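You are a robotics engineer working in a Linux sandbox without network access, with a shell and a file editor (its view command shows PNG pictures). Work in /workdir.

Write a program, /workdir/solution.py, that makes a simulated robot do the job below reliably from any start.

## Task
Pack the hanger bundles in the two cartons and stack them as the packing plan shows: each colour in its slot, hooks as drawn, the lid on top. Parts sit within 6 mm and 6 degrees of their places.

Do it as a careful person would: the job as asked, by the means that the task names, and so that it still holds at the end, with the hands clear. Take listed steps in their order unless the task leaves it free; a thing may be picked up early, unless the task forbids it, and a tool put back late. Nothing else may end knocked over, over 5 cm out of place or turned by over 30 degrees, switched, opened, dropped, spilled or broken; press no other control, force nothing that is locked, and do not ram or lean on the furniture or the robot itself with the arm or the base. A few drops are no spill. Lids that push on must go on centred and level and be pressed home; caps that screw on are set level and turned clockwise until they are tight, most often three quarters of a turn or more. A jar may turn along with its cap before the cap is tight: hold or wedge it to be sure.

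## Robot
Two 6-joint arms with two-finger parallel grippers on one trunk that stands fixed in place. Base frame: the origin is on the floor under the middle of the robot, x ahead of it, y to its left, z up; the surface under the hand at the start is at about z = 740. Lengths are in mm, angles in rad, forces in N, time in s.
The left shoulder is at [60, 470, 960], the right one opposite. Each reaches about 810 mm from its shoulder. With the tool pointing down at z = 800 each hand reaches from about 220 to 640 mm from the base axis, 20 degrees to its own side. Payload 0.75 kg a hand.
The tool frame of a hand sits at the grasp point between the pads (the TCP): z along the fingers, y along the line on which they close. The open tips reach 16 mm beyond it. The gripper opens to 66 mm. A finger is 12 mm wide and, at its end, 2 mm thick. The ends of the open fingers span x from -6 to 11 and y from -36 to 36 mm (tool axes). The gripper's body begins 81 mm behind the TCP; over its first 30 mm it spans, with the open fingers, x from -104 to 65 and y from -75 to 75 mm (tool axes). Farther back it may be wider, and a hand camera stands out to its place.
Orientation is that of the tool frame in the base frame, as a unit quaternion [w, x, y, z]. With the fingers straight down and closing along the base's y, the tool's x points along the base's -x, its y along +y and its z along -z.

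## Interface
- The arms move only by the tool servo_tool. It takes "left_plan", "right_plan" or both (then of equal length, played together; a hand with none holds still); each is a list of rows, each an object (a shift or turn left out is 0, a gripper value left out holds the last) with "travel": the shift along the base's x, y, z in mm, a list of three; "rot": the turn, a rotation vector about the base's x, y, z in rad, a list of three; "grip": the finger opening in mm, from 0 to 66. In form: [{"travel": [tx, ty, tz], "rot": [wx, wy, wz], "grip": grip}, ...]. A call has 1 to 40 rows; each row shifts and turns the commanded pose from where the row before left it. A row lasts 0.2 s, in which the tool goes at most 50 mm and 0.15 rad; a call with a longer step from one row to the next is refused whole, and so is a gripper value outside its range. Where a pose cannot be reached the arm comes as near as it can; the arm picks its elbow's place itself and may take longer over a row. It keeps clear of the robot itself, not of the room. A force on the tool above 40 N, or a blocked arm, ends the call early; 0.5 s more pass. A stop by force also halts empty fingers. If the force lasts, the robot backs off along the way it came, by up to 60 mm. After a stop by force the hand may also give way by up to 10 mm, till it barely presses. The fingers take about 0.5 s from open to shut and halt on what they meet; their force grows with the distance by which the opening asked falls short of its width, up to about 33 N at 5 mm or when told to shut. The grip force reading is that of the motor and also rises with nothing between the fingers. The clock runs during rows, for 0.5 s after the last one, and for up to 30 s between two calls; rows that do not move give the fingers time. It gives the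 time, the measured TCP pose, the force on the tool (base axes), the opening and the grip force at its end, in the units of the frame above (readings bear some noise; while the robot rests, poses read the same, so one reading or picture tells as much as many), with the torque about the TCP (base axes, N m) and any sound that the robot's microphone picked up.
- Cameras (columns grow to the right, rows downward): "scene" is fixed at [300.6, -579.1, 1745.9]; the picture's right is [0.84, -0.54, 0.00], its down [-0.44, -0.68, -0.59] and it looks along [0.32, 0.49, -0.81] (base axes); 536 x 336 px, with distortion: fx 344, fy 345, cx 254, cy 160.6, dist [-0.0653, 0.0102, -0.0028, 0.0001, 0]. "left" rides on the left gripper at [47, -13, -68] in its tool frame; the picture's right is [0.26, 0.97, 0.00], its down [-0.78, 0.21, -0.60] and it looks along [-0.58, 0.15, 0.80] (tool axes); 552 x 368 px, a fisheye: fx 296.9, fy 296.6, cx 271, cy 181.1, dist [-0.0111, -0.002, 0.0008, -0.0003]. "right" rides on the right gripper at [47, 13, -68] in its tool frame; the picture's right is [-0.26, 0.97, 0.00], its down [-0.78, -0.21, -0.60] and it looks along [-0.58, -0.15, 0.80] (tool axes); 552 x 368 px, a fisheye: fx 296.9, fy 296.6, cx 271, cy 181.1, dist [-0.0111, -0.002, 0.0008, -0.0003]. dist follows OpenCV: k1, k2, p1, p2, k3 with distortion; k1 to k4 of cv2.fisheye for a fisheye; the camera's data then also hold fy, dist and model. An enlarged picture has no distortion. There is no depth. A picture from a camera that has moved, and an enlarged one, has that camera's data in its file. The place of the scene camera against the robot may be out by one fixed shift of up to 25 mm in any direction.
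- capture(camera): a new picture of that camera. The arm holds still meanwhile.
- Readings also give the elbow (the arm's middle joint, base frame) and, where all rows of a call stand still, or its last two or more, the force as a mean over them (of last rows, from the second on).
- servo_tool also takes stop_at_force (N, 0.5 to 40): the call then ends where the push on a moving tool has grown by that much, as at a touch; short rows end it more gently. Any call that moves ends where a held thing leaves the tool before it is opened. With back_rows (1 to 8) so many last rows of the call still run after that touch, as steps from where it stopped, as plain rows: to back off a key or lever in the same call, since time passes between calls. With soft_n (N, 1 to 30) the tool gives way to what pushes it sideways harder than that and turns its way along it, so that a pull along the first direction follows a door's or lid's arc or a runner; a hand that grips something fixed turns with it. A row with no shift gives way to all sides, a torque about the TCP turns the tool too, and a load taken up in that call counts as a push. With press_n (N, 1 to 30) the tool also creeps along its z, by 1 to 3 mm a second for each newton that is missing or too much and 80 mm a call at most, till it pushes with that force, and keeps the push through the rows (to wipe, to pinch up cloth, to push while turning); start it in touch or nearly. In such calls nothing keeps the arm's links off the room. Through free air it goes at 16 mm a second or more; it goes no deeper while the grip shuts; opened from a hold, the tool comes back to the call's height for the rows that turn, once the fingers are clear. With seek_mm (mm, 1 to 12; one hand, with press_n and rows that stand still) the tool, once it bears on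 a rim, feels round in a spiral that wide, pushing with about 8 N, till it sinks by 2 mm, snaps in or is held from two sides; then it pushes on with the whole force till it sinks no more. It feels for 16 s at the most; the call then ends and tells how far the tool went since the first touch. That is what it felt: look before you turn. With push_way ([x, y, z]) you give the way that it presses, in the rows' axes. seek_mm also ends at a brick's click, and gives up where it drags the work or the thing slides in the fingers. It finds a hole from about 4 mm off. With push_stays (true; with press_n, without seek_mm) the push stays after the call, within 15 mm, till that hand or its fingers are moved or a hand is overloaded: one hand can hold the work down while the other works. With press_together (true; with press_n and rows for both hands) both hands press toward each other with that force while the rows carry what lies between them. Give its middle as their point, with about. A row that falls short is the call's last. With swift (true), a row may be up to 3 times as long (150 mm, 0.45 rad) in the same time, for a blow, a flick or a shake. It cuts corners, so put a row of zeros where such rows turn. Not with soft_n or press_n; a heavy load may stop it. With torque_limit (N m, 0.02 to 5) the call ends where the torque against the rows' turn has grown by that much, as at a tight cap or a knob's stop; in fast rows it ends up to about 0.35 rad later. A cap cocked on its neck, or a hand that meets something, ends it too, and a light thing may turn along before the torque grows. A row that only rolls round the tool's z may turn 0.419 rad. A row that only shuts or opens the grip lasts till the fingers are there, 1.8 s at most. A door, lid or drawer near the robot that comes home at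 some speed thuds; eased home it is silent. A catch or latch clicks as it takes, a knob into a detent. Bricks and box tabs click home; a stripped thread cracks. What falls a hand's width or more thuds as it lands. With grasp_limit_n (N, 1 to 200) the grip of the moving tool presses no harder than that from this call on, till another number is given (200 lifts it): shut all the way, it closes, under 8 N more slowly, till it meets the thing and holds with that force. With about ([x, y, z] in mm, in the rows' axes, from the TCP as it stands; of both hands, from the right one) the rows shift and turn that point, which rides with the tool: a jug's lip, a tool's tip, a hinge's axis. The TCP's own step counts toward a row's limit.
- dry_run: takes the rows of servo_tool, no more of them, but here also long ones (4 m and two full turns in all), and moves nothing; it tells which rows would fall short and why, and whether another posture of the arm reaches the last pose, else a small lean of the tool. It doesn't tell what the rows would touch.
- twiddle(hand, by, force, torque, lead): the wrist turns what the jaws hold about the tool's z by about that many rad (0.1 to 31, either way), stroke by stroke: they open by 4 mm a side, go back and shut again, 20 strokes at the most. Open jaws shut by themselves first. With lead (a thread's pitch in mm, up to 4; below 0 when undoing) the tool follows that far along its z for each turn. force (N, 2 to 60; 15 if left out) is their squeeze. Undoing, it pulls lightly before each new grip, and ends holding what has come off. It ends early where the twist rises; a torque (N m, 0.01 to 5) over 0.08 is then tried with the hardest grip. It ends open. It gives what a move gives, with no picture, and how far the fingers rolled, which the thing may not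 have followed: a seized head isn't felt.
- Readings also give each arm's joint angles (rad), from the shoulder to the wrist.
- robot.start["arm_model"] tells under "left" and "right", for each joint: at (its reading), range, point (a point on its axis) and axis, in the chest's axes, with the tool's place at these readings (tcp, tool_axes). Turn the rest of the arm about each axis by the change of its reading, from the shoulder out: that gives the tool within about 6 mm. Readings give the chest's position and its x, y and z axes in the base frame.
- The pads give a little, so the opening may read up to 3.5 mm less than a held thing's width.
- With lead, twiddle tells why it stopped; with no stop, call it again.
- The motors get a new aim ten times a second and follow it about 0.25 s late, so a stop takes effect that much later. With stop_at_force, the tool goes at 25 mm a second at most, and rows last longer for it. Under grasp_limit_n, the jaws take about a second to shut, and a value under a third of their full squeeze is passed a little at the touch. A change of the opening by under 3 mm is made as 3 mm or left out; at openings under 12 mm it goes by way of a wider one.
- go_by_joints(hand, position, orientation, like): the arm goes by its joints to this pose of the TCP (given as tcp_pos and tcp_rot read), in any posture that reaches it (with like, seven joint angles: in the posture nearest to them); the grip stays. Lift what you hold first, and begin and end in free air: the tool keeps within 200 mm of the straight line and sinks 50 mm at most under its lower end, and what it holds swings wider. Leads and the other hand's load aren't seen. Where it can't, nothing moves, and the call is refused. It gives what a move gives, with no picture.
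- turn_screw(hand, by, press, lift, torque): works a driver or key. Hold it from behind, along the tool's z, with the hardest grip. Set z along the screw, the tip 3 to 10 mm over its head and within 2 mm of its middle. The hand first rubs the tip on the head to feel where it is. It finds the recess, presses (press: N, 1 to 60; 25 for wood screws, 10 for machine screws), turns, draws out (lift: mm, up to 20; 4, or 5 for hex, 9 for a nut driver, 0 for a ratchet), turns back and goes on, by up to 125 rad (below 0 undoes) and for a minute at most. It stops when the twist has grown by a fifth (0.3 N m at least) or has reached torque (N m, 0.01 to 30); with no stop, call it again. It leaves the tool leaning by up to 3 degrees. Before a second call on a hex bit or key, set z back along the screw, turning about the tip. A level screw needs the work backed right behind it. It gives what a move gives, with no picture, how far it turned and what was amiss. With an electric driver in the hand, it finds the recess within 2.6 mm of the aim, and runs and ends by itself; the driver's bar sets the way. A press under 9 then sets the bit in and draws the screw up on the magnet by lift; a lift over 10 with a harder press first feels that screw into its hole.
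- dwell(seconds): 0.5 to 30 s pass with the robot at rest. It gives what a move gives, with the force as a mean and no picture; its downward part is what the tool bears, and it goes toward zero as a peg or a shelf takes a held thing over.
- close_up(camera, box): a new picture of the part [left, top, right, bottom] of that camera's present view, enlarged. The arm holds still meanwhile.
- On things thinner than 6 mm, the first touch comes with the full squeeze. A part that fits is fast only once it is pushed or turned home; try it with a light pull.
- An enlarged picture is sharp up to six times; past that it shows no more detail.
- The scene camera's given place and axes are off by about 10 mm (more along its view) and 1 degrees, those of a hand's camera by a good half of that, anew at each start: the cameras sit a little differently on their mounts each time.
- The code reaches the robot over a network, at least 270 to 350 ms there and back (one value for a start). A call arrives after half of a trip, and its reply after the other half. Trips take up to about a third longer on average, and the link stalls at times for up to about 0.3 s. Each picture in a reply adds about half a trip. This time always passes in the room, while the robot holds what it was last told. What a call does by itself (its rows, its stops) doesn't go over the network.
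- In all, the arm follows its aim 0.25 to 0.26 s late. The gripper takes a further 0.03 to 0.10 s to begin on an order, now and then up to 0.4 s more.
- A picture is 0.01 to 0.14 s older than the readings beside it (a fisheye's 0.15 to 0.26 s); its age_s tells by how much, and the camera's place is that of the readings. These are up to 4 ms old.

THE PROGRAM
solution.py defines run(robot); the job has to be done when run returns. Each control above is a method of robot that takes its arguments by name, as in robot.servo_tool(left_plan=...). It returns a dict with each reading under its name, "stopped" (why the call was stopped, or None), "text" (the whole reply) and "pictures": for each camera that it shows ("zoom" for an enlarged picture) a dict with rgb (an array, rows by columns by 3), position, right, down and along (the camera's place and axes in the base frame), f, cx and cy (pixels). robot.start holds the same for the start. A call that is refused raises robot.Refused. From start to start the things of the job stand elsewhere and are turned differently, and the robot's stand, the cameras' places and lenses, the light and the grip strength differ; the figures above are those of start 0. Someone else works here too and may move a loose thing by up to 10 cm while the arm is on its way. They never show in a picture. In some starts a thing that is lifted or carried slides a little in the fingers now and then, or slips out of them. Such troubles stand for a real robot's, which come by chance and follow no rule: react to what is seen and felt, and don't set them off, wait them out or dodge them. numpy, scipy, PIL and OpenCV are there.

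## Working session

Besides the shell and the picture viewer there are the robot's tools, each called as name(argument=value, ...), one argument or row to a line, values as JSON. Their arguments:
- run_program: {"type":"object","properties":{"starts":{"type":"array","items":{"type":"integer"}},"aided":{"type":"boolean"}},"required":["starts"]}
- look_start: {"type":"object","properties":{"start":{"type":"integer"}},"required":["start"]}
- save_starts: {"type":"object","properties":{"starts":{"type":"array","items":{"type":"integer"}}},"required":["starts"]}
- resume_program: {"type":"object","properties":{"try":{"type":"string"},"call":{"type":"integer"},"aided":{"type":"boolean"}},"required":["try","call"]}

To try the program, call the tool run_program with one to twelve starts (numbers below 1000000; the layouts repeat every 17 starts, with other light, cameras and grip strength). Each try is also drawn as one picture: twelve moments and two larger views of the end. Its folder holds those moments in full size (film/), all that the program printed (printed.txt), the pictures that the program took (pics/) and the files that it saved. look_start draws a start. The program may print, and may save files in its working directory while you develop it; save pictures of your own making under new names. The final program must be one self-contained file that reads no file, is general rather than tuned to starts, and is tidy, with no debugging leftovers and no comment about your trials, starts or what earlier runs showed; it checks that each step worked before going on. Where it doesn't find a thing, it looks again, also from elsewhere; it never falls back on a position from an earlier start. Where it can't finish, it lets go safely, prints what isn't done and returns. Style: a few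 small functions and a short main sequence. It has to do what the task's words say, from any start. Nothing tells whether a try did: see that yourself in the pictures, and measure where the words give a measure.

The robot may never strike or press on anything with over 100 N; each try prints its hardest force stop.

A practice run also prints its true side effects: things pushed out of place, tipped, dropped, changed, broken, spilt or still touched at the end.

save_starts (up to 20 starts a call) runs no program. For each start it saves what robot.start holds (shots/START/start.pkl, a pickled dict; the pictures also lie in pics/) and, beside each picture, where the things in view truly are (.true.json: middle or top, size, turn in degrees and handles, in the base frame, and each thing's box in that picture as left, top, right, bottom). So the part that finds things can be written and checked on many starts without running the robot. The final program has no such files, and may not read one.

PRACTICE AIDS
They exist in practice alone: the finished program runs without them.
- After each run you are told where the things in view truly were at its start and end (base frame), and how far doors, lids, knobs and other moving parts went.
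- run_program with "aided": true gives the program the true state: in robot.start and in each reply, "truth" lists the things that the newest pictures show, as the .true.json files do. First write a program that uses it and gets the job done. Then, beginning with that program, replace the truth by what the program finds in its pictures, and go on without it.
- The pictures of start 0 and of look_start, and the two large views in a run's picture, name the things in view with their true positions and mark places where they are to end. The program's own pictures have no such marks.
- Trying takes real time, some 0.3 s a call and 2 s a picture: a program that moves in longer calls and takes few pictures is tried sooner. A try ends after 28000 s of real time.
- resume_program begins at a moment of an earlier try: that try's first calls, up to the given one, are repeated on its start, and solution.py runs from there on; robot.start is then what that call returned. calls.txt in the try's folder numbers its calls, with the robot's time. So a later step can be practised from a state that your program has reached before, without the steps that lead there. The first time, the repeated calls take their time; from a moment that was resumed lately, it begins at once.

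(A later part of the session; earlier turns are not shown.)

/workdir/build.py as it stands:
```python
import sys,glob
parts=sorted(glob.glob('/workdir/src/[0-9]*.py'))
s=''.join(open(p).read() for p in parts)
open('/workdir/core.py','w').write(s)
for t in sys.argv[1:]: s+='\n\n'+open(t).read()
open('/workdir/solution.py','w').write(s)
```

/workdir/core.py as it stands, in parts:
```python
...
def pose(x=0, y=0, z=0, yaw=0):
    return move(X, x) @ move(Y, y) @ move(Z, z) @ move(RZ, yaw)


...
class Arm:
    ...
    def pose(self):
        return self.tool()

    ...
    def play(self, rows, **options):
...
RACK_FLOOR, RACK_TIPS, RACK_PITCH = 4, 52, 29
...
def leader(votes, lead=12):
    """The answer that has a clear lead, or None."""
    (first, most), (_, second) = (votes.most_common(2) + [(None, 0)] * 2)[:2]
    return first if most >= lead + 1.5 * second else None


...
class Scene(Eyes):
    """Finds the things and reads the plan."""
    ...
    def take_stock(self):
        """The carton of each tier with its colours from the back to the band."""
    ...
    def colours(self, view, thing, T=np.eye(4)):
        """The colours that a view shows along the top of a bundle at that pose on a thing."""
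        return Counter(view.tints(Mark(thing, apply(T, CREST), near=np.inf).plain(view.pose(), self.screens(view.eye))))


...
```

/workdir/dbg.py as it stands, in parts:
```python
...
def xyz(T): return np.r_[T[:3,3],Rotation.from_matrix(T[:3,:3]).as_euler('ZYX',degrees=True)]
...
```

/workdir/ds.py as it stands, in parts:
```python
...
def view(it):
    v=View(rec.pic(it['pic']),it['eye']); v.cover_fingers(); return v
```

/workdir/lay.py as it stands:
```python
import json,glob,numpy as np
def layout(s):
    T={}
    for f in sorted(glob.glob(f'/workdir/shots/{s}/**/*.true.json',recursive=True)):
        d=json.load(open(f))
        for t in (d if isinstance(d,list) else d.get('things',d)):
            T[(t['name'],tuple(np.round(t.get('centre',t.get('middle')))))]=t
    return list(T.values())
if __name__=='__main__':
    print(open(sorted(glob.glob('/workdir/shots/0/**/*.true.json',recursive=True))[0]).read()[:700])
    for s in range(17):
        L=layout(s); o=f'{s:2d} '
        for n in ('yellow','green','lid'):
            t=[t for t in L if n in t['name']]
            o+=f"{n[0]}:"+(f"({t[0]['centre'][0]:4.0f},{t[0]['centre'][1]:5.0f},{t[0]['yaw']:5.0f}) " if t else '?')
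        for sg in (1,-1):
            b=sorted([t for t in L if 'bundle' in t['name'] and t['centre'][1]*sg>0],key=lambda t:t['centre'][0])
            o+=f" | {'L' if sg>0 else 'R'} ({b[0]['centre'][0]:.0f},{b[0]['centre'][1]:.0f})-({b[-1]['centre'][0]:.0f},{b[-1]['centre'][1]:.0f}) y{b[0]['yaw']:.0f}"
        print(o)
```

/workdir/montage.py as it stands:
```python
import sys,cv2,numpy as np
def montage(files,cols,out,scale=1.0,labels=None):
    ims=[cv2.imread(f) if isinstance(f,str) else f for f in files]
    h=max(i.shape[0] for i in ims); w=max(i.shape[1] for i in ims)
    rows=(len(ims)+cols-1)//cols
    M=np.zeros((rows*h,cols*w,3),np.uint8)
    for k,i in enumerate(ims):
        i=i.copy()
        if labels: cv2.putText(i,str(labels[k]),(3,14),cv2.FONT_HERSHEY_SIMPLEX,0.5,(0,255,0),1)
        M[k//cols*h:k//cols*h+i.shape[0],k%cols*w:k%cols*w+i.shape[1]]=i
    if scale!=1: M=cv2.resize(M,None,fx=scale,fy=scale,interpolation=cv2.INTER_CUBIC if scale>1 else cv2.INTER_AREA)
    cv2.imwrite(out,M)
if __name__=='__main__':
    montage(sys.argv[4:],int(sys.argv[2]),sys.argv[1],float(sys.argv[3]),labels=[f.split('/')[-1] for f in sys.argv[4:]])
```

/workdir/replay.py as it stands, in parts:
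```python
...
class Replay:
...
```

```bash
cd /workdir && cp -r src src_ctx7 && head -70 runs/018_start37/log.txt | cut -c1-200; cat offline.py | head -80
```

```text
  3    6     |s
  3    6     try carton [ 624.9 -316.9  740.    76.7]  +car 0.82/329
  3    6     try carton [463.3  32.6 740.    9.7]  +car 0.99/157
  3    6     try lid [ 785. -425.  740.  165.]  -lid 1.00/34
  3    6     try lid [615. 340. 740.  80.]  -lid 0.48/75
  3    6     try lid [ 750. -555.  740.  170.]  -lid 0.43/23
  3    6     try packing plan [420. 240. 740. -85.]  -pac 0.30/33
  3    6     try packing plan [ 330. -290.  740.  -75.]  -pac 0.22/82
  3    6     try packing plan [ 705. -550.  740. -105.]  -pac 0.20/45
  4    6     |s +car 0.95/340 +car 0.98/149
  4    6     try lid [611.6 330.5 740.   84.3]  +lid 0.89/124
  4    6     try packing plan [775. 305. 740. -90.]  -pac 0.76/89
  4    6     try packing plan [485. 420. 740. -75.]  -pac 0.28/74
  4    6     try packing plan [780. 270. 740. -90.]  -pac 0.78/89
  4    6     try rack [408.7 332.2 740.   80.8]  +rac 0.50/323
  4    6     try rack [ 358.3 -295.9  740.    95.6]  +rac 0.71/546
  6   18     |l +car 0.73/238 +car 0.96/354 +lid 1.00/93 +rac 0.37/115 +rac 0.62/364
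  6   18     try packing plan [774.3 278.1 740.  -89.4]  +pac 0.86/96
  8   22     |l -car 0.56/171 +car 0.88/132 +lid 1.00/160 +pac 0.91/255 -rac 0.22/72
 10   26     |l +car 0.86/268 +car 0.97/314 +lid 1.00/91 +pac 0.84/49 -rac 0.18/29! +rac 0.59/239
 12   29     |l +car 0.82/95 +car 0.99/273 +lid 1.00/95 +pac 0.82/33 -rac 0.27/41! +rac 0.69/45
 14   35     |l +car 0.96/176 +lid 1.00/104 +pac 0.99/153 +rac 0.38/349
 16   39     |l +car 0.99/156 +lid 1.00/137 +pac 0.83/85 +rac 0.41/338
 18   44     |l -car 0.40/121 +car 0.72/146 +lid 1.00/163 +pac 0.96/75 +rac 0.36/225
 20   49     |l +car 0.99/83 +lid 1.00/140 +pac 0.85/112 +rac 0.39/344
 22   52     |l +car 0.97/38 +lid 0.97/102 +pac 0.94/166 +rac 0.34/291
 24   57     |l +lid 1.00/40 +pac 0.85/239
 26   62     |l +car 0.83/43 +car 0.98/141 +lid 1.00/147 +pac 0.94/141 +rac 0.43/402
 28   69     |l +car 1.00/51 +lid 1.00/96 +pac 0.99/254 +rac 0.46/445
 30   74     |l +car 0.98/43 +lid 1.00/46 +rac 0.47/561
 32   79     |l -car 0.51/38 +car 0.68/124 +lid 1.00/53 +pac 0.90/35 +rac 0.42/374
 35   87     |r +car 1.00/115 +car 0.93/325 +pac 0.94/88 +rac 0.33/206 +rac 0.65/370
 37   94     |r +car 0.86/25 +car 0.84/306 +pac 0.95/155 +rac 0.39/47 +rac 0.63/92
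 39  100     |r +car 1.00/55 +car 0.91/297 +pac 1.00/71 -rac 0.30/147 +rac 0.66/159
 41  107     |r +car 0.92/312 +lid 1.00/73 +pac 0.98/381 +rac 0.43/371 +rac 0.64/261
 43  112     |r +car 0.99/340 +car 0.94/88 +rac 0.47/396
 45  116     |r +car 0.79/106 +rac 0.48/325
 47  123     |r +car 0.92/187 +car 0.97/65 +rac 0.55/465
 49  127     |r +car 0.96/26 +car 0.94/361 +lid 1.00/47 +pac 1.00/308 +rac 0.61/536 +rac 0.63/236
 51  132     |r +car 0.94/219 +car 0.99/95 +rac 0.52/465
 53  136     |r +car 0.97/221 +car 0.93/52 +pac 0.97/65 +rac 0.50/291
 56  143     |l -car 0.39/96 +car 0.75/193 +lid 1.00/148 +pac 0.85/122 -rac 0.30/165
 58  148     |l +car 1.00/116 +lid 1.00/133 +pac 0.95/147 +rac 0.42/369
 60  154     |l +car 0.95/38 +lid 1.00/99 +pac 0.97/233 +rac 0.38/396
 62  160     |l +car 1.00/69 +lid 1.00/124 +pac 0.92/178 +rac 0.45/384
 64  166     |l +car 0.97/34 +lid 1.00/131 +pac 0.94/232 +rac 0.38/377
 66  172     |l +car 1.00/32 +lid 1.00/73 +rac 0.51/598
 68  177     |l -car 0.44/134 +car 0.71/225 +rac 0.42/436 +rac 0.60/35
 70  182     |l -car 0.57/44 +car 0.99/157 +lid 1.00/156 +pac 0.91/146 +rac 0.44/390
 72  186     |l -car 0.39/124 +car 0.78/209 +lid 1.00/127 +pac 0.94/161 -rac 0.29/230
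 74  190     |l +car 1.00/86 +lid 1.00/147 +pac 0.90/182 -rac 0.31/174
 76  196     |l +car 0.96/55 +lid 1.00/130 +pac 0.99/145 +rac 0.41/425
 78  202     |l +car 0.97/93 +lid 1.00/147 +pac 0.99/121 +rac 0.43/346
 80  207     |l +car 1.00/92 +lid 1.00/48 +rac 0.53/582
 82  213     |l +car 1.00/64 +lid 1.00/150 +pac 0.86/145 -rac 0.33/168
 84  217     |l -car 0.53/171 +car 0.92/228 +lid 1.00/111 +pac 0.93/77 +rac 0.35/227
 86  223     |l +lid 1.00/74 +rac 0.47/546
 88  227     |l +car 0.86/223 +lid 1.00/77 +rac 0.37/294 +rac 0.59/91
 90  234     |l +car 1.00/59 +lid 1.00/97 +rac 0.45/527
 92  238     |l +car 0.97/31 +lid 1.00/163 +pac 0.92/162 +rac 0.43/420
 94  244     |l -car 0.42/31 +car 0.73/127 +lid 1.00/73 +pac 0.92/57 +rac 0.38/346
 96  250     |l +car 0.98/111 +lid 1.00/128 +pac 0.89/129 +rac 0.37/362
 98  255     |l -car 0.35/27 +car 0.72/126 +lid 1.00/61 +pac 0.75/38 +rac 0.39/344
100  260     |l +car 0.96/66 +lid 1.00/147 +pac 0.83/135 -rac 0.30/155
102  264     |l -car 0.58/32 +car 0.66/114 +lid 1.00/65 +pac 0.98/59 +rac 0.42/371
104  268     |l +car 0.81/26 +car 0.92/193 +lid 1.00/111 +rac 0.39/289
106  274     |l -car 0.41/120 +car 0.73/236 +lid 1.00/91 +pac 1.00/174 +rac 0.35/402
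108  278     |l +car 0.68/76 +car 0.99/146 +lid 1.00/143 +pac 0.98/115 +rac 0.39/387
110  284     |l +car 0.97/106 +lid 1.00/136 +pac 0.94/186 +rac 0.41/333
112  290     |l +lid 1.00/169 +pac 0.99/195 +rac 0.37/334
Table axis aligned 1300x800, front edge x=200/250/300. Card foot 420 wide (A3?), >=20 behind lid, overlaps y-range of cartons in 7/13 -> detect it as a Shape.
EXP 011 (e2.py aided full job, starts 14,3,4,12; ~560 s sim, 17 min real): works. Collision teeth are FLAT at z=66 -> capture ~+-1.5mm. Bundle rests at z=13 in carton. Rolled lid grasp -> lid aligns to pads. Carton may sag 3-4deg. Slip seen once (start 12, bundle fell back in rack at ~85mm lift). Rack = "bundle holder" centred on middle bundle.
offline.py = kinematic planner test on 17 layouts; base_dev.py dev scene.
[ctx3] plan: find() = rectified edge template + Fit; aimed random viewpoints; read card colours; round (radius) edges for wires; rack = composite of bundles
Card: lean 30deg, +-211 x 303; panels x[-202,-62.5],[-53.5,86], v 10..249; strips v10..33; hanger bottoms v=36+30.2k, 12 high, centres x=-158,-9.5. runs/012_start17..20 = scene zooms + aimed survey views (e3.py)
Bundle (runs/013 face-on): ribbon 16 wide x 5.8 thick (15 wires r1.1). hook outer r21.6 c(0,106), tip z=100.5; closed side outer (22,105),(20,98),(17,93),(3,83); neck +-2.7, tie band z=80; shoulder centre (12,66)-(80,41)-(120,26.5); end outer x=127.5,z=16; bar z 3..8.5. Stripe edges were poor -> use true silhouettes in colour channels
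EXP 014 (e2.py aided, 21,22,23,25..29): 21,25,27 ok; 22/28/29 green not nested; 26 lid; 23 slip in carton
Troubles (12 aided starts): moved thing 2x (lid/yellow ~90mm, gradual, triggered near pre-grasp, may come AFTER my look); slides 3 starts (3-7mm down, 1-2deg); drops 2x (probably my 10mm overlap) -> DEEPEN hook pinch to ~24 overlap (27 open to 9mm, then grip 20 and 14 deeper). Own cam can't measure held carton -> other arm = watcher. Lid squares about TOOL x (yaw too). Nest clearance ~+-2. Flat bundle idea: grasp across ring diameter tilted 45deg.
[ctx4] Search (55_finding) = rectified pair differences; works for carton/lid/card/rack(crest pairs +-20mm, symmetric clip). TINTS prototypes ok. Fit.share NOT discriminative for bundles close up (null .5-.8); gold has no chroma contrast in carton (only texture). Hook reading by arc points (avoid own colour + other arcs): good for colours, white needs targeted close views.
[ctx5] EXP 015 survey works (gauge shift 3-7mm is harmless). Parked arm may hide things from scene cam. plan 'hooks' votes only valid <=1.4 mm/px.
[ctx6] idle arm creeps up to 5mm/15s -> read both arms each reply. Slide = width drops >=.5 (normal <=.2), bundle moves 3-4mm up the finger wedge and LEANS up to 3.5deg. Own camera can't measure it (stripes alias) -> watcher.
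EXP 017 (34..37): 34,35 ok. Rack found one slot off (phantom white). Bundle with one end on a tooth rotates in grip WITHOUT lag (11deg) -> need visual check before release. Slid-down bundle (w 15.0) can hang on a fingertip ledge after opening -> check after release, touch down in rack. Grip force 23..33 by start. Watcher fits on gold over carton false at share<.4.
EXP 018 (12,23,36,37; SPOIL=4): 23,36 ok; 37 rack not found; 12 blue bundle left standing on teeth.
from core import *
import pickle,sys,time
from lay import layout
def tpose(t): return pose(t['centre'][0],t['centre'][1],t['centre'][2]-t['size'][2]/2,t['yaw']*DEG)
def xyz(T): return np.r_[T[:3,3],Rotation.from_matrix(T[:3,:3]).as_euler('ZYX',degrees=True)]
np.set_printoptions(precision=1,suppress=True,linewidth=190)
class N: rows=calls=moves=0; thick=0
def follow(s,path,speed=42,grip=None,rest=0): N.rows+=len(s.paced(np.vstack([s.q,path]),speed)); N.calls+=1; s.q=np.array(path[-1])
def grip(s,w): N.calls+=2; s.width=w or N.thick
Arm.follow=follow; Arm.grip=grip
class Off(Scene):
    def measure(s,*a): pass
    def explore(s): pass
    def confirm(s,*a): pass
    def take_stock(s):
        L=s.L; J=lambda T:T@pose(*RANDOM.normal(0,s.jit,2),0,RANDOM.normal(0,s.jit/200))
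        g=lambda n:tpose([t for t in L if n in t['name']][0]); s.missing=[]; s.marks=[]
        for t,n in zip(s.cartons+[s.lid],('yellow','green','lid')): t.base=Place(J(g(n)),RESTING); t.name=n
        s.card.base=Place(pose(*g('lid')[:3,3])@pose(140,20,0,-np.pi/2),RESTING)
        for sg,rack in zip((1,-1),s.racks):
            b=sorted([t for t in L if 'bundle' in t['name'] and t['centre'][1]*sg>0],key=lambda t:t['centre'][0])
            c=np.array([t['centre'] for t in b]); idx=[0,1,2,3,4,5,6] if len(b)==7 else [0,2,3,4,5,6] if norm(c[1]-c[0])>40 else [0,1,2,3,4,6]
            k=np.polyfit(np.array(idx)-3,c[:,:2],1); rack.base=Place(J(pose(*k[1],740,np.arctan2(k[0,1],k[0,0])-np.pi/2)),RESTING)
            for i in range(7):
                t=b[idx.index(i)] if i in idx else dict(name='white hanger bundle',yaw=-90); c=t['name'].split()[0]
                s.stock.append(Thing(c+f" {'LR'[sg<0]}{i}",BUNDLE,rack,RACK_SLOTS[i]@move(RZ,np.pi*(t['yaw']>0)),c))
        corners=surface(s.hulls()[len(FIXED):],400)[:,:2]; s.table=np.array([corners.min(0),corners.max(0)])
        return [['blue','blue','pink','white','white','gold','gold'],['white','blue','gold','gold','pink','pink','white']]
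    def first_move(s,thing,goals,stops):
        t=time.time(); arm,g,sts=Scene.first_move(s,thing,goals,stops); st=sts[1]; w=st.poses(); N.thick=thing.shape.thick; N.moves+=1
        if V>1 or V and thing.shape is not BUNDLE: print(f"   {thing.name}: {arm.name} tilt {np.degrees(np.arccos(-g[2,2])):.0f} roll {np.arcsin(g[2,1])/DEG:.0f} at {g[:2,3].round()} -> {'GOAL' if st in goals else 'stop'} {xyz(w[0])[:4].round()} aside {st.aside:.0f} up {sts[0].ways[2][2,3]:.0f},{w[2][2,3]-w[0][2,3]:.0f} ({time.time()-t:.1f}s)")
        return arm,g,sts
class P(Packer):
    def steady(s,*a): return True
    def release(s,*a): N.thick=0; Packer.release(s,*a)
V=sys.argv.count('-v'); Off.jit=sum(float(a[2:]) for a in sys.argv if a[:2]=='-j')
if __name__=='__main__':
  for k in [int(a) for a in sys.argv[1:] if a[0]!='-'] or range(17):
    class R: start=pickle.load(open(f'shots/{k}/start.pkl','rb'))
    s=Off(R); s.L=layout(k); t=time.time(); N.rows=N.calls=N.moves=0
    try: do_job(s,P(s),[0]*4); print(k,f'ok {time.time()-t:.0f}s rows {N.rows} calls {N.calls} moves {N.moves}',flush=True)
    except Trouble as e: print(k,'FAILED',e,flush=True)
```

```bash
cd /workdir && ls; ls shots | head -50 | tr '\n' ' '; cat replay.py; cat show.py
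```

```text
__pycache__
base_dev.py
build.py
core.py
dbg.py
dev.py
devlog.py
ds.py
e1.py
e2.py
e3.py
e4.py
e5.py
e6.py
finger.pkl
fit0.py
hb.py
hw.py
lay.py
lg.sh
montage.py
o1.txt
o2.txt
offline.py
ov.py
pics
rec.py
replay.py
runs
shots
show.py
solution.py
src
src_ctx3
src_ctx4
src_ctx5
src_ctx6
src_ctx7
start0
sub.py
t1.py
t10.py
t11.py
t12.py
t13.py
t14.py
t15.py
t16.py
t17.py
t18.py
t19.py
t2.py
t20.py
t21.py
t22.py
t23.py
t24.py
t25.py
t26.py
t27.py
t28.py
t29.py
t3.py
t30.py
t31.py
t32.py
t33.py
t34.py
t35.py
t36.py
t37.py
t38.py
t39.py
t4.py
t40.py
t41.py
t42.py
t43.py
t44.py
t45.py
t46.py
t47.py
t48.py
t49.py
t5.py
t6.py
t7.py
t8.py
t9.py
v
0 1 10 11 12 13 14 15 16 2 3 4 5 6 7 8 9 from dbg import *
class Done(Exception): pass
class Replay:
    def __init__(s,d,upto=1e9):
        s.L=[x for x in rec.load(d) if x[1]!='note']; s.i=0; s.start=s.fill(s.L[0][3]); s.upto=upto; s.last=s.start
    def fill(s,r): return dict(r,pictures={k:rec.pic(v) for k,v in r.get('pictures',{}).items()})
    def __getattr__(s,name):
        def call(**kw):
            s.i+=1
            if s.i>=min(len(s.L),s.upto) or s.L[s.i][1]!=name: raise Done(s.i,name)
            s.last=s.fill(s.L[s.i][3]); return s.last
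        return call
"""show.py run n1 n2 ... : montage of the pictures taken at these call numbers (as in log.txt)"""
import sys,rec; from montage import montage
d=sys.argv[1]; ns=[int(a) for a in sys.argv[2:] if a[0]!='-']; L=rec.load(d); F=[]
if '-r' in sys.argv: ns=range(ns[0],ns[1]+1)
for n,name,kw,r in L:
    if n in ns and name in('capture','close_up'): F.append((n,list(r['pictures'].values())[0]['file']))
montage([f for n,f in F],min(3,len(F)),'v/a.png',1 if len(F)<7 else .85,[n for n,f in F]); print([n for n,f in F])
```

```bash
cd /workdir && export OMP_NUM_THREADS=1 && python3 show.py runs/018_start37 4; cat rec.py dbg.py | head -80
```

```text
[4]
"""dev only: record / replay the robot"""
import pickle,copy,glob,numpy as np,cv2,time
def strip(r):
    r=dict(r); r['pictures']={k:{a:b for a,b in v.items() if a!='rgb'} for k,v in r.get('pictures',{}).items()}; r.pop('text',None); return r
class Recorder:
    def __init__(s,robot):
        s.r=robot; s.start=robot.start; s.Refused=robot.Refused; s.f=open('rec.pkl','wb'); s.n=0; s.last=robot.start; s.clock=0; s.put('start',{},robot.start)
    def put(s,name,kw,r):
        x=strip(r)
        if r.get('stopped') or 'sound' in r.get('text','').lower() or 'heard' in r.get('text','').lower(): x['text']=r.get('text')
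        pickle.dump((s.n,name,kw,x),s.f); s.f.flush()
    def note(s,*a): pickle.dump((s.n,'note',a,None),s.f); s.f.flush()
    def __getattr__(s,name):
        def call(**kw):
            s.n+=1
            r=getattr(s.r,name)(**kw); s.put(name,kw,r); s.last=r; s.clock=r.get('clock',s.clock); return r
        return call
def load(d):
    f=open(d+'/rec.pkl','rb'); out=[]
    while True:
        try: out.append(pickle.load(f))
        except EOFError: return out
def fill(d,n,r):
    r=dict(r); r['pictures']={k:dict(v,rgb=cv2.imread(f'{d}/pics/{n:03d}_{k}.png')[...,::-1].copy()) for k,v in r['pictures'].items()}; return r
def load(d,pictures=True):
    f=open(d+'/rec.pkl','rb'); out=[]
    while True:
        try: out.append(pickle.load(f))
        except Exception: break
    files=[p for p in sorted(glob.glob(d+'/pics/*.png'),key=lambda p:int(p.split('/')[-1].split('_')[0])) if '/000_' not in p]
    for n,name,kw,r in out:
        for k,v in (r or {}).get('pictures',{}).items():
            v['file']=f'{d}/pics/000_{k}.png' if name=='start' else files.pop(0)
            assert v['file'].endswith(k+'.png'),(v['file'],k)
    return out
def pic(v): return dict(v,rgb=cv2.imread(v['file'])[...,::-1].copy())
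from core import *
import pickle,time,os,sys
from montage import montage
np.set_printoptions(precision=2,suppress=True,linewidth=190)
def tw(v): return np.r_[v[:3],v[3:]/DEG]
def draw(view,fits,k=1,mask=False):
    im=cv2.resize(view.picture['rgb'][...,::-1],None,fx=k,fy=k,interpolation=cv2.INTER_CUBIC)
    if mask:
        cs,_=cv2.findContours(cv2.resize(view.covered,None,fx=k,fy=k),cv2.RETR_LIST,cv2.CHAIN_APPROX_SIMPLE); cv2.drawContours(im,cs,-1,(255,0,255),1)
    for f in fits:
        if len(f.edges)==0: continue
        u,n,_=trace(view,f.edges,f.pose); d=nearest_steps(view,f.edges,u,n,2)
        for p,e in zip(u,d): cv2.circle(im,tuple(np.round((p+.5)*k-.5).astype(int)),1,(0,255,0) if abs(e)<.9 else (0,0,255),-1)
    return im
def tpose(t): return pose(t['centre'][0],t['centre'][1],t['centre'][2]-t['size'][2]/2,t['yaw']*DEG)
def xyz(T): return np.r_[T[:3,3],Rotation.from_matrix(T[:3,:3]).as_euler('ZYX',degrees=True)]
import rec
def calibrated(d,verbose=False):
    """aided recording -> survey, list of (n, view, truth)"""
    L=rec.load(d)
    class R: start=L[0][3]
    arms={h:Arm(R,h) for h in ('left','right')}; cam=SceneCamera(R.start['pictures']['scene']); S=Survey(list(arms.values())+[cam]); last=R.start; B={}; out=[]
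    for n,name,kw,r in L:
        if name=='servo_tool': last=r
        if name not in ('capture','close_up'): continue
        h=kw['camera']; a=arms.get(h,cam)
        if h in arms: a.read(last)
        v=View(rec.pic(list(r['pictures'].values())[0]),a); v.width=getattr(a,'width',0); v.n=n; v.truth=r['truth']; out.append(v)
        if h in arms:
            if a.width>40 and name=='capture': sight_fingers(S,v); S.solve()
            v.cover_fingers()
        now=[]
        for t in r['truth']:
            if 'carton' in t['name'] and t['tilt']==0 and t['foot_top_z'][0] in (740,884,870):
                k=(t['name'],*t['centre'],t['yaw']); B.setdefault(k,(Place(tpose(t),spread(.4,.4,.2,.02,.02,.3)),LID if 'lid' in t['name'] else CARTON)); now.append(B[k])
        for pl,sh in now:
            Z,cov=S.expect(v,pl); f=Fit(v,sh,Z,cov,[(inv(v.pose())@p2.pose(),s2.boxes) for p2,s2 in now if p2 is not pl])
            if f.share>.6 and f.count>50: S.add(f,pl); S.solve()
    return S,out
def rectify(v,T,us,vs,ax=(0,2),level=0,gain=1):
    P=np.full((len(vs),len(us),3),float(level)); P[...,ax[0]]=us[None]; P[...,ax[1]]=vs[:,None]
    u=v.project(apply(inv(v.pose())@T,P)).astype(np.float32); im=cv2.remap(v.picture['rgb'][...,::-1],u,None,cv2.INTER_CUBIC); im=np.clip(im*float(gain),0,255).astype(np.uint8)
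    for g in range(-200,201,20):
        for arr,vert in ((us,1),(vs,0)):
```

View /workdir/v/a.png

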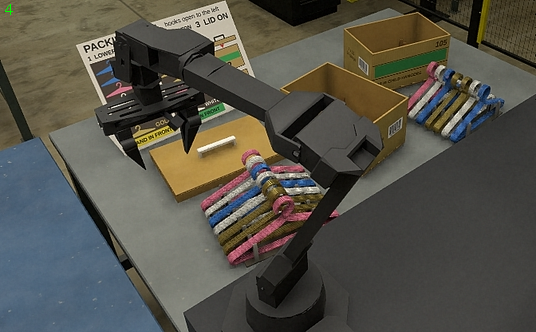

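```bash
cd /workdir && export OMP_NUM_THREADS=1 && python3 build.py && cat > t50.py <<'EOF'
from replay import *
d=sys.argv[1]; R=Replay(d,int(sys.argv[2]))
class S(Scene):
    def bundles_in(s,view,rack):
        c=[s.colours(view, rack, pose(0, k * RACK_PITCH, RACK_FLOOR)) for k in range(-5, 6)]
        print(view.eye.name,xyz(rack.pose())[:4],[ (str(leader(x,5))[:2],sum(x.values())) for x in c])
        return Scene.bundles_in(s,view,rack)
    def aim(s,arm,*a): 
        arm.play([{}]); return True
s=S(R)
try: s.take_stock()
except Done as e: print(e)
EOF
python3 t50.py runs/018_start37 6
```

```text
scene [ 345. -215.  740.  110.] [('go', 12), ('No', 12), ('No', 12), ('wh', 17), ('No', 20), ('No', 20), ('go', 20), ('wh', 20), ('bl', 20), ('wh', 20), ('wh', 20)]
scene [ 355. -285.  740.   95.] [('No', 17), ('No', 16), ('pi', 18), ('wh', 20), ('bl', 20), ('go', 20), ('No', 20), ('wh', 20), ('bl', 20), ('wh', 20), ('wh', 20)]
scene [ 335. -185.  740.  110.] [('No', 11), ('No', 12), ('No', 12), ('wh', 15), ('No', 18), ('No', 19), ('No', 20), ('wh', 20), ('No', 20), ('No', 20), ('wh', 20)]
scene [ 345. -215.  740.  110.] [('go', 12), ('No', 12), ('No', 12), ('wh', 17), ('No', 20), ('No', 20), ('go', 20), ('wh', 20), ('bl', 20), ('wh', 20), ('wh', 20)]
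scene [ 355. -285.  740.   95.] [('No', 17), ('No', 16), ('pi', 18), ('wh', 20), ('bl', 20), ('go', 20), ('No', 20), ('wh', 20), ('bl', 20), ('wh', 20), ('wh', 20)]
scene [ 335. -185.  740.  110.] [('No', 11), ('No', 12), ('No', 12), ('wh', 15), ('No', 18), ('No', 19), ('No', 20), ('wh', 20), ('No', 20), ('No', 20), ('wh', 20)]
scene [350. 340. 740.  80.] [('go', 19), ('go', 17), ('pi', 16), ('wh', 14), ('bl', 12), ('wh', 12), ('go', 9), ('No', 4), ('No', 2), ('No', 1), ('No', 3)]
scene [ 355. -290.  740.   95.] [('No', 17), ('wh', 17), ('pi', 18), ('wh', 20), ('bl', 20), ('go', 20), ('go', 20), ('wh', 20), ('bl', 20), ('wh', 20), ('wh', 20)]
(6, 'capture')
```

```bash
cd /workdir && grep -n -E "w 1(4\.[6-9]|5)|hung|ASIDE|RECOVER|after [0-9]" runs/018_start12/log.txt | cut -c1-220 | head -40; grep -c "" runs/018_start12/log.txt; cat lg.sh
```

```text
66:124  270   after 4 calls err [0.7 -0.6 0.6] yaw 0.6 tilt 0/0.0 low 753/753
87:182  360   after 4 calls err [1.7 -0.9 0.5] yaw -0.5 tilt 0/0.0 low 753/753
101:223  425   after 8 calls err [2.3 0.1 1.0] yaw -0.7 tilt 0/0.0 low 753/752
108:245  453   after 5 calls err [-0.9 -0.3 0.5] yaw 0.4 tilt 0/0.0 low 753/753
115:267  485   after 4 calls err [-1.2 23.8 0.4] yaw 0.3 tilt 0/0.0 low 753/753
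122:289  521   after 4 calls err [-0.9 0.0 0.5] yaw -0.5 tilt 0/0.0 low 753/753
130:315  558   after 4 calls err [1.0 0.2 0.6] yaw 0.5 tilt 0/0.0 low 753/753
151:366  652   after 4 calls err [0.4 -1.5 0.6] yaw -0.2 tilt 0/0.0 low 897/897
157:380  680   over w 14.9 err [-2.1 -0.7 1.6] yaw -0.6 tilt 1/0.7 low 1048/1047
158:386  688   down19 from [0.5 0.6 0.3] to [0.1 -0.3 0.9 0.2 -0.2 -0.0] w 14.9 f [9.8, -8.5, 0.9] err [-2.0 -0.5 1.6] yaw 0.3 tilt 1/0.3 low 935/936
160:391  694   after 4 calls err [-0.1 5.0 42.5] yaw -8.8 tilt 17/0.0 low 940/897
203:481  847 !!! ASIDE the gold bundle does not go in err [0.5 -1.9 2.4] yaw -0.3 tilt 2/0.4 low 1050/1050
209:498  870   after 4 calls err [3.0 -1.3 0.5] yaw 0.9 tilt 0/0.0 low 744/744
210:498  870 !!! RECOVER the gold bundle does not go in widths [0.0, 66.0]
249:587 1014 !!! ASIDE the gold bundle does not go in err [1.2 -1.3 3.2] yaw 0.1 tilt 1/0.8 low 1049/1047
255:604 1038   after 4 calls err [1.1 -0.1 0.5] yaw -0.0 tilt 0/0.0 low 744/744
256:604 1038 !!! RECOVER the gold bundle does not go in widths [0.0, 66.0]
295:691 1182 !!! ASIDE the gold bundle does not go in err [1.5 -1.7 1.8] yaw 0.1 tilt 2/1.0 low 1048/1047
301:708 1204   after 4 calls err [-0.2 -1.0 0.5] yaw -0.0 tilt 0/0.0 low 744/744
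302:708 1204 !!! RECOVER the gold bundle does not go in widths [0.0, 66.0]
344:793 1352 !!! ASIDE the gold bundle does not go in err [1.2 -1.2 2.7] yaw 0.5 tilt 3/0.4 low 1049/1051
352:814 1382   after 4 calls err [-0.0 -1.0 0.5] yaw -0.0 tilt 0/0.0 low 744/744
353:814 1382 !!! RECOVER the gold bundle does not go in widths [0.0, 66.0]
394:904 1532 !!! ASIDE the gold bundle does not go in err [1.7 -1.9 2.5] yaw -0.5 tilt 2/0.4 low 1050/1049
400:920 1554   after 4 calls err [-2.2 -0.8 0.5] yaw -0.0 tilt 0/0.0 low 744/744
401:920 1554 !!! RECOVER the gold bundle does not go in widths [0.0, 66.0]
442:1021 1724 !!! ASIDE the gold bundle does not go in err [1.2 -1.9 2.2] yaw 0.1 tilt 2/0.4 low 1047/1046
448:1038 1747   after 4 calls err [-3.1 0.3 0.6] yaw 1.0 tilt 0/0.0 low 744/744
449:1038 1747 !!! RECOVER the gold bundle does not go in widths [0.0, 66.0]
493:1134 1903 !!! ASIDE the gold bundle does not go in err [1.6 -1.5 2.8] yaw -0.2 tilt 2/0.1 low 1054/1055
499:1151 1926   after 4 calls err [1.0 -1.1 0.6] yaw -0.0 tilt 0/0.0 low 744/744
500:1151 1926 !!! RECOVER the gold bundle does not go in widths [0.0, 66.0]
506:1168 1961   over w 14.9 err [1.2 -0.3 0.5] yaw 0.4 tilt 0/1.6 low 1047/1046
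507:1171 1966   !! STANDS50 from [0.1 0.8 1.8] to [2.4 -3.9 16.3 0.9 -1.4 -0.5] w 14.7 f [2.7, -2.4, 5.0] err [1.9 -7.1 1.5] yaw -2.2 tilt 6/1.6 low 972/973
512:1180 1984   over w 14.7 err [1.3 -1.0 2.5] yaw 0.2 tilt 7/5.8 low 1043/1041
513:1183 1989   !! STANDS50 from [1.0 2.1 4.9] to [1.2 -5.7 12.8 0.2 -1.0 -0.5] w 15.2 f [3.3, -4.7, 7.2] err [1.2 -7.0 3.6] yaw -2.2 tilt 6/1.1 low 969/970
518:1190 2002   over w 14.7 err [0.0 -1.3 1.6] yaw 0.3 tilt 1/0.5 low 1048/1047
519:1193 2007   !! STANDS50 from [0.3 1.3 1.4] to [1.5 -4.5 12.7 0.6 -0.8 -0.5] w 15.2 f [3.1, -3.2, 5.2] err [1.5 -7.8 3.9] yaw -2.3 tilt 7/1.0 low 969/971
525:1203 2025   down50 from [0.1 1.6 3.2] to [-0.3 -3.2 5.0 -0.1 -0.6 -0.3] w 14.7 f [5.9, -7.3, 3.7] err [2.1 -8.7 4.6] yaw -4.4 tilt 9/0.6 low 959/963
531:1216 2053   over w 14.7 err [-1.6 -1.6 3.0] yaw 0.1 tilt 9/8.8 low 1050/1051
577
#!/bin/bash
# lg.sh run from to : compact log
awk -v a=${2:-0} -v b=${3:-99999} '$1+0>=a && $1+0<=b' $1/log.txt | sed 's/ at \[.*-> / /; s/  */ /g; s/ aside 0//; s/ roll 0//' | cut -c1-${4:-190}
```

```bash
cd /workdir && for d in runs/017_* runs/018_*; do echo $d $(grep -o "over w [0-9.]*" $d/log.txt | cut -d' ' -f3 | head -30 | tr '\n' ' '); done; grep -h "SLID" runs/018_*/log.txt | cut -c1-150 | head -30
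```

```text
runs/017_start34 13.3 12.9 12.9 12.9 14.3 13.9 12.9 12.9 12.9 12.9 13.3 14.3 13.6 13.6 13.6 13.9 12.9 12.9 12.9 13.9 15.0 15.0 15.0 13.6 12.9 13.9
runs/017_start35 13.7 13.4 12.9 13.4 13.7 13.4 13.4 13.4 13.7 13.7 13.7 13.7 13.7 14.0 13.7 13.7 13.7
runs/017_start36
runs/017_start37 13.7 15.0 15.0 15.0
runs/018_start12 12.9 13.0 12.7 12.8 13.5 13.4 13.9 13.6 14.0 14.1 13.6 14.9 13.5 13.4 13.5 13.3 13.1 13.0 13.0 14.2 13.7 13.4 13.1 13.0 13.0 13.0 13.8 13.7 13.4 13.1
runs/018_start23 14.1 13.7 13.7 12.9 13.7 13.7 14.1 14.8 14.8 13.7 13.3 13.3 13.7 13.3 12.9 12.5 14.1
runs/018_start36 14.0 13.6 13.6 13.6 13.3 13.6 12.9 13.6 13.6 14.0 13.3 14.0 14.0 14.3 13.6 13.6 14.0
runs/018_start37
105  242   !! SLID 94/81 !-2/22(w12.9) err [2.5 -3.2 5.1] yaw 0.8 tilt 2/0.2 low 914/910
131  282   !! SLID !35/-11(w13.0) err [2.6 -0.6 3.6] yaw -0.8 tilt 0/0.6 low 886/882
373  665   !! SLID !17/22(w14.9) err [0.1 0.9 -4.9] yaw 0.0 tilt 1/0.5 low 879/885
400  712   !! SLID 91/78 !82/46 err [-0.8 -0.7 -0.0] yaw -0.1 tilt 1/0.4 low 1053/1053
411  731   !! SLID !33/22 err [-2.4 -3.6 0.8] yaw -1.6 tilt 4/0.1 low 959/960
425  753   !! SLID 90/72 !48/-16 err [-0.7 -3.7 3.4] yaw -0.8 tilt 3/0.3 low 959/957
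440  780   !! SLID 87/72 !37/-11 err [-2.3 -4.1 2.5] yaw -1.7 tilt 4/0.6 low 957/957
456  804   !! SLID !65/8(w13.3) !1/-20(w13.9) err [1.3 -6.5 4.2] yaw -2.6 tilt 6/0.2 low 956/959
470  826   !! SLID !37/-26(w13.1) !18/4(w13.7) err [1.3 -5.8 3.0] yaw -2.7 tilt 6/0.1 low 957/959
515  898   !! SLID 89/71 73/58 !29/19 err [2.2 -5.3 2.1] yaw -4.0 tilt 5/0.1 low 960/960
530  921   !! SLID !74/-9(w13.7) !27/22(w14.1) err [1.4 -6.6 2.4] yaw -3.1 tilt 5/0.2 low 957/958
542  940   !! SLID !51/48(w13.4) !18/20(w13.8) err [1.6 -6.2 3.5] yaw -2.8 tilt 5/0.2 low 958/959
554  962   !! SLID !41/37(w13.2) !4/-36(w13.9) err [0.1 -7.6 1.5] yaw -2.9 tilt 7/0.1 low 954/958
571  987   !! SLID !28/-47(w13.0) !11/-7(w13.7) err [1.3 -5.6 3.8] yaw -2.0 tilt 5/0.2 low 959/962
586 1011   !! SLID !18/-16(w13.0) !13/44(w13.5) err [2.7 -4.8 3.5] yaw -2.8 tilt 5/0.2 low 957/961
620 1065   !! SLID 89/64 72/57 !14/11 err [0.9 -4.6 1.3] yaw -2.7 tilt 5/0.3 low 954/957
636 1093   !! SLID 88/76 !7/-40(w14.1) err [0.9 -6.2 2.5] yaw -2.4 tilt 7/0.4 low 953/957
650 1115   !! SLID !54/-14(w13.4) !5/-54(w13.9) err [1.2 -6.1 2.5] yaw -3.2 tilt 6/0.1 low 955/958
666 1139   !! SLID !41/-50(w13.1) !-7/-12(w13.8) err [0.4 -7.2 3.0] yaw -2.7 tilt 7/0.5 low 957/959
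680 1162   !! SLID !27/-13(w13.0) !22/8(w13.6) err [1.6 -6.1 2.8] yaw -2.0 tilt 6/0.2 low 955/956
718 1221   !! SLID 90/60 !24/-36(w12.9) err [-2.9 1.8 4.6] yaw 0.8 tilt 2/0.4 low 1058/1055
732 1245   !! SLID !0/-25 err [1.0 -6.0 2.6] yaw -2.4 tilt 6/0.0 low 956/960
747 1272   !! SLID 90/74 !-2/-27(w13.3) err [0.6 -7.1 0.2] yaw -1.8 tilt 7/0.2 low 953/959
769 1310   !! SLID 85/81 !4/-39(w13.8) err [1.1 -6.7 2.7] yaw -2.1 tilt 6/0.2 low 956/959
792 1349   !! SLID !80/31 !5/2(w13.7) err [1.6 -6.5 3.1] yaw -2.6 tilt 6/0.5 low 955/958
824 1401   !! SLID 85/63 !56/-23 err [-0.5 1.1 0.1] yaw 0.3 tilt 1/0.6 low 1054/1055
834 1417   !! SLID !-4/-57 err [1.5 -6.0 2.6] yaw -2.8 tilt 7/0.2 low 955/959
848 1440   !! SLID 87/83 !9/-42(w14.0) err [1.9 -7.6 3.0] yaw -2.1 tilt 7/0.3 low 955/958
862 1462   !! SLID !55/40(w13.4) !13/-59(w13.9) err [1.4 -6.4 3.9] yaw -2.8 tilt 6/0.1 low 958/959
876 1485   !! SLID !26/-18(w13.1) !14/-48(w13.7) err [1.8 -7.1 3.2] yaw -2.9 tilt 7/0.2 low 959/960
```

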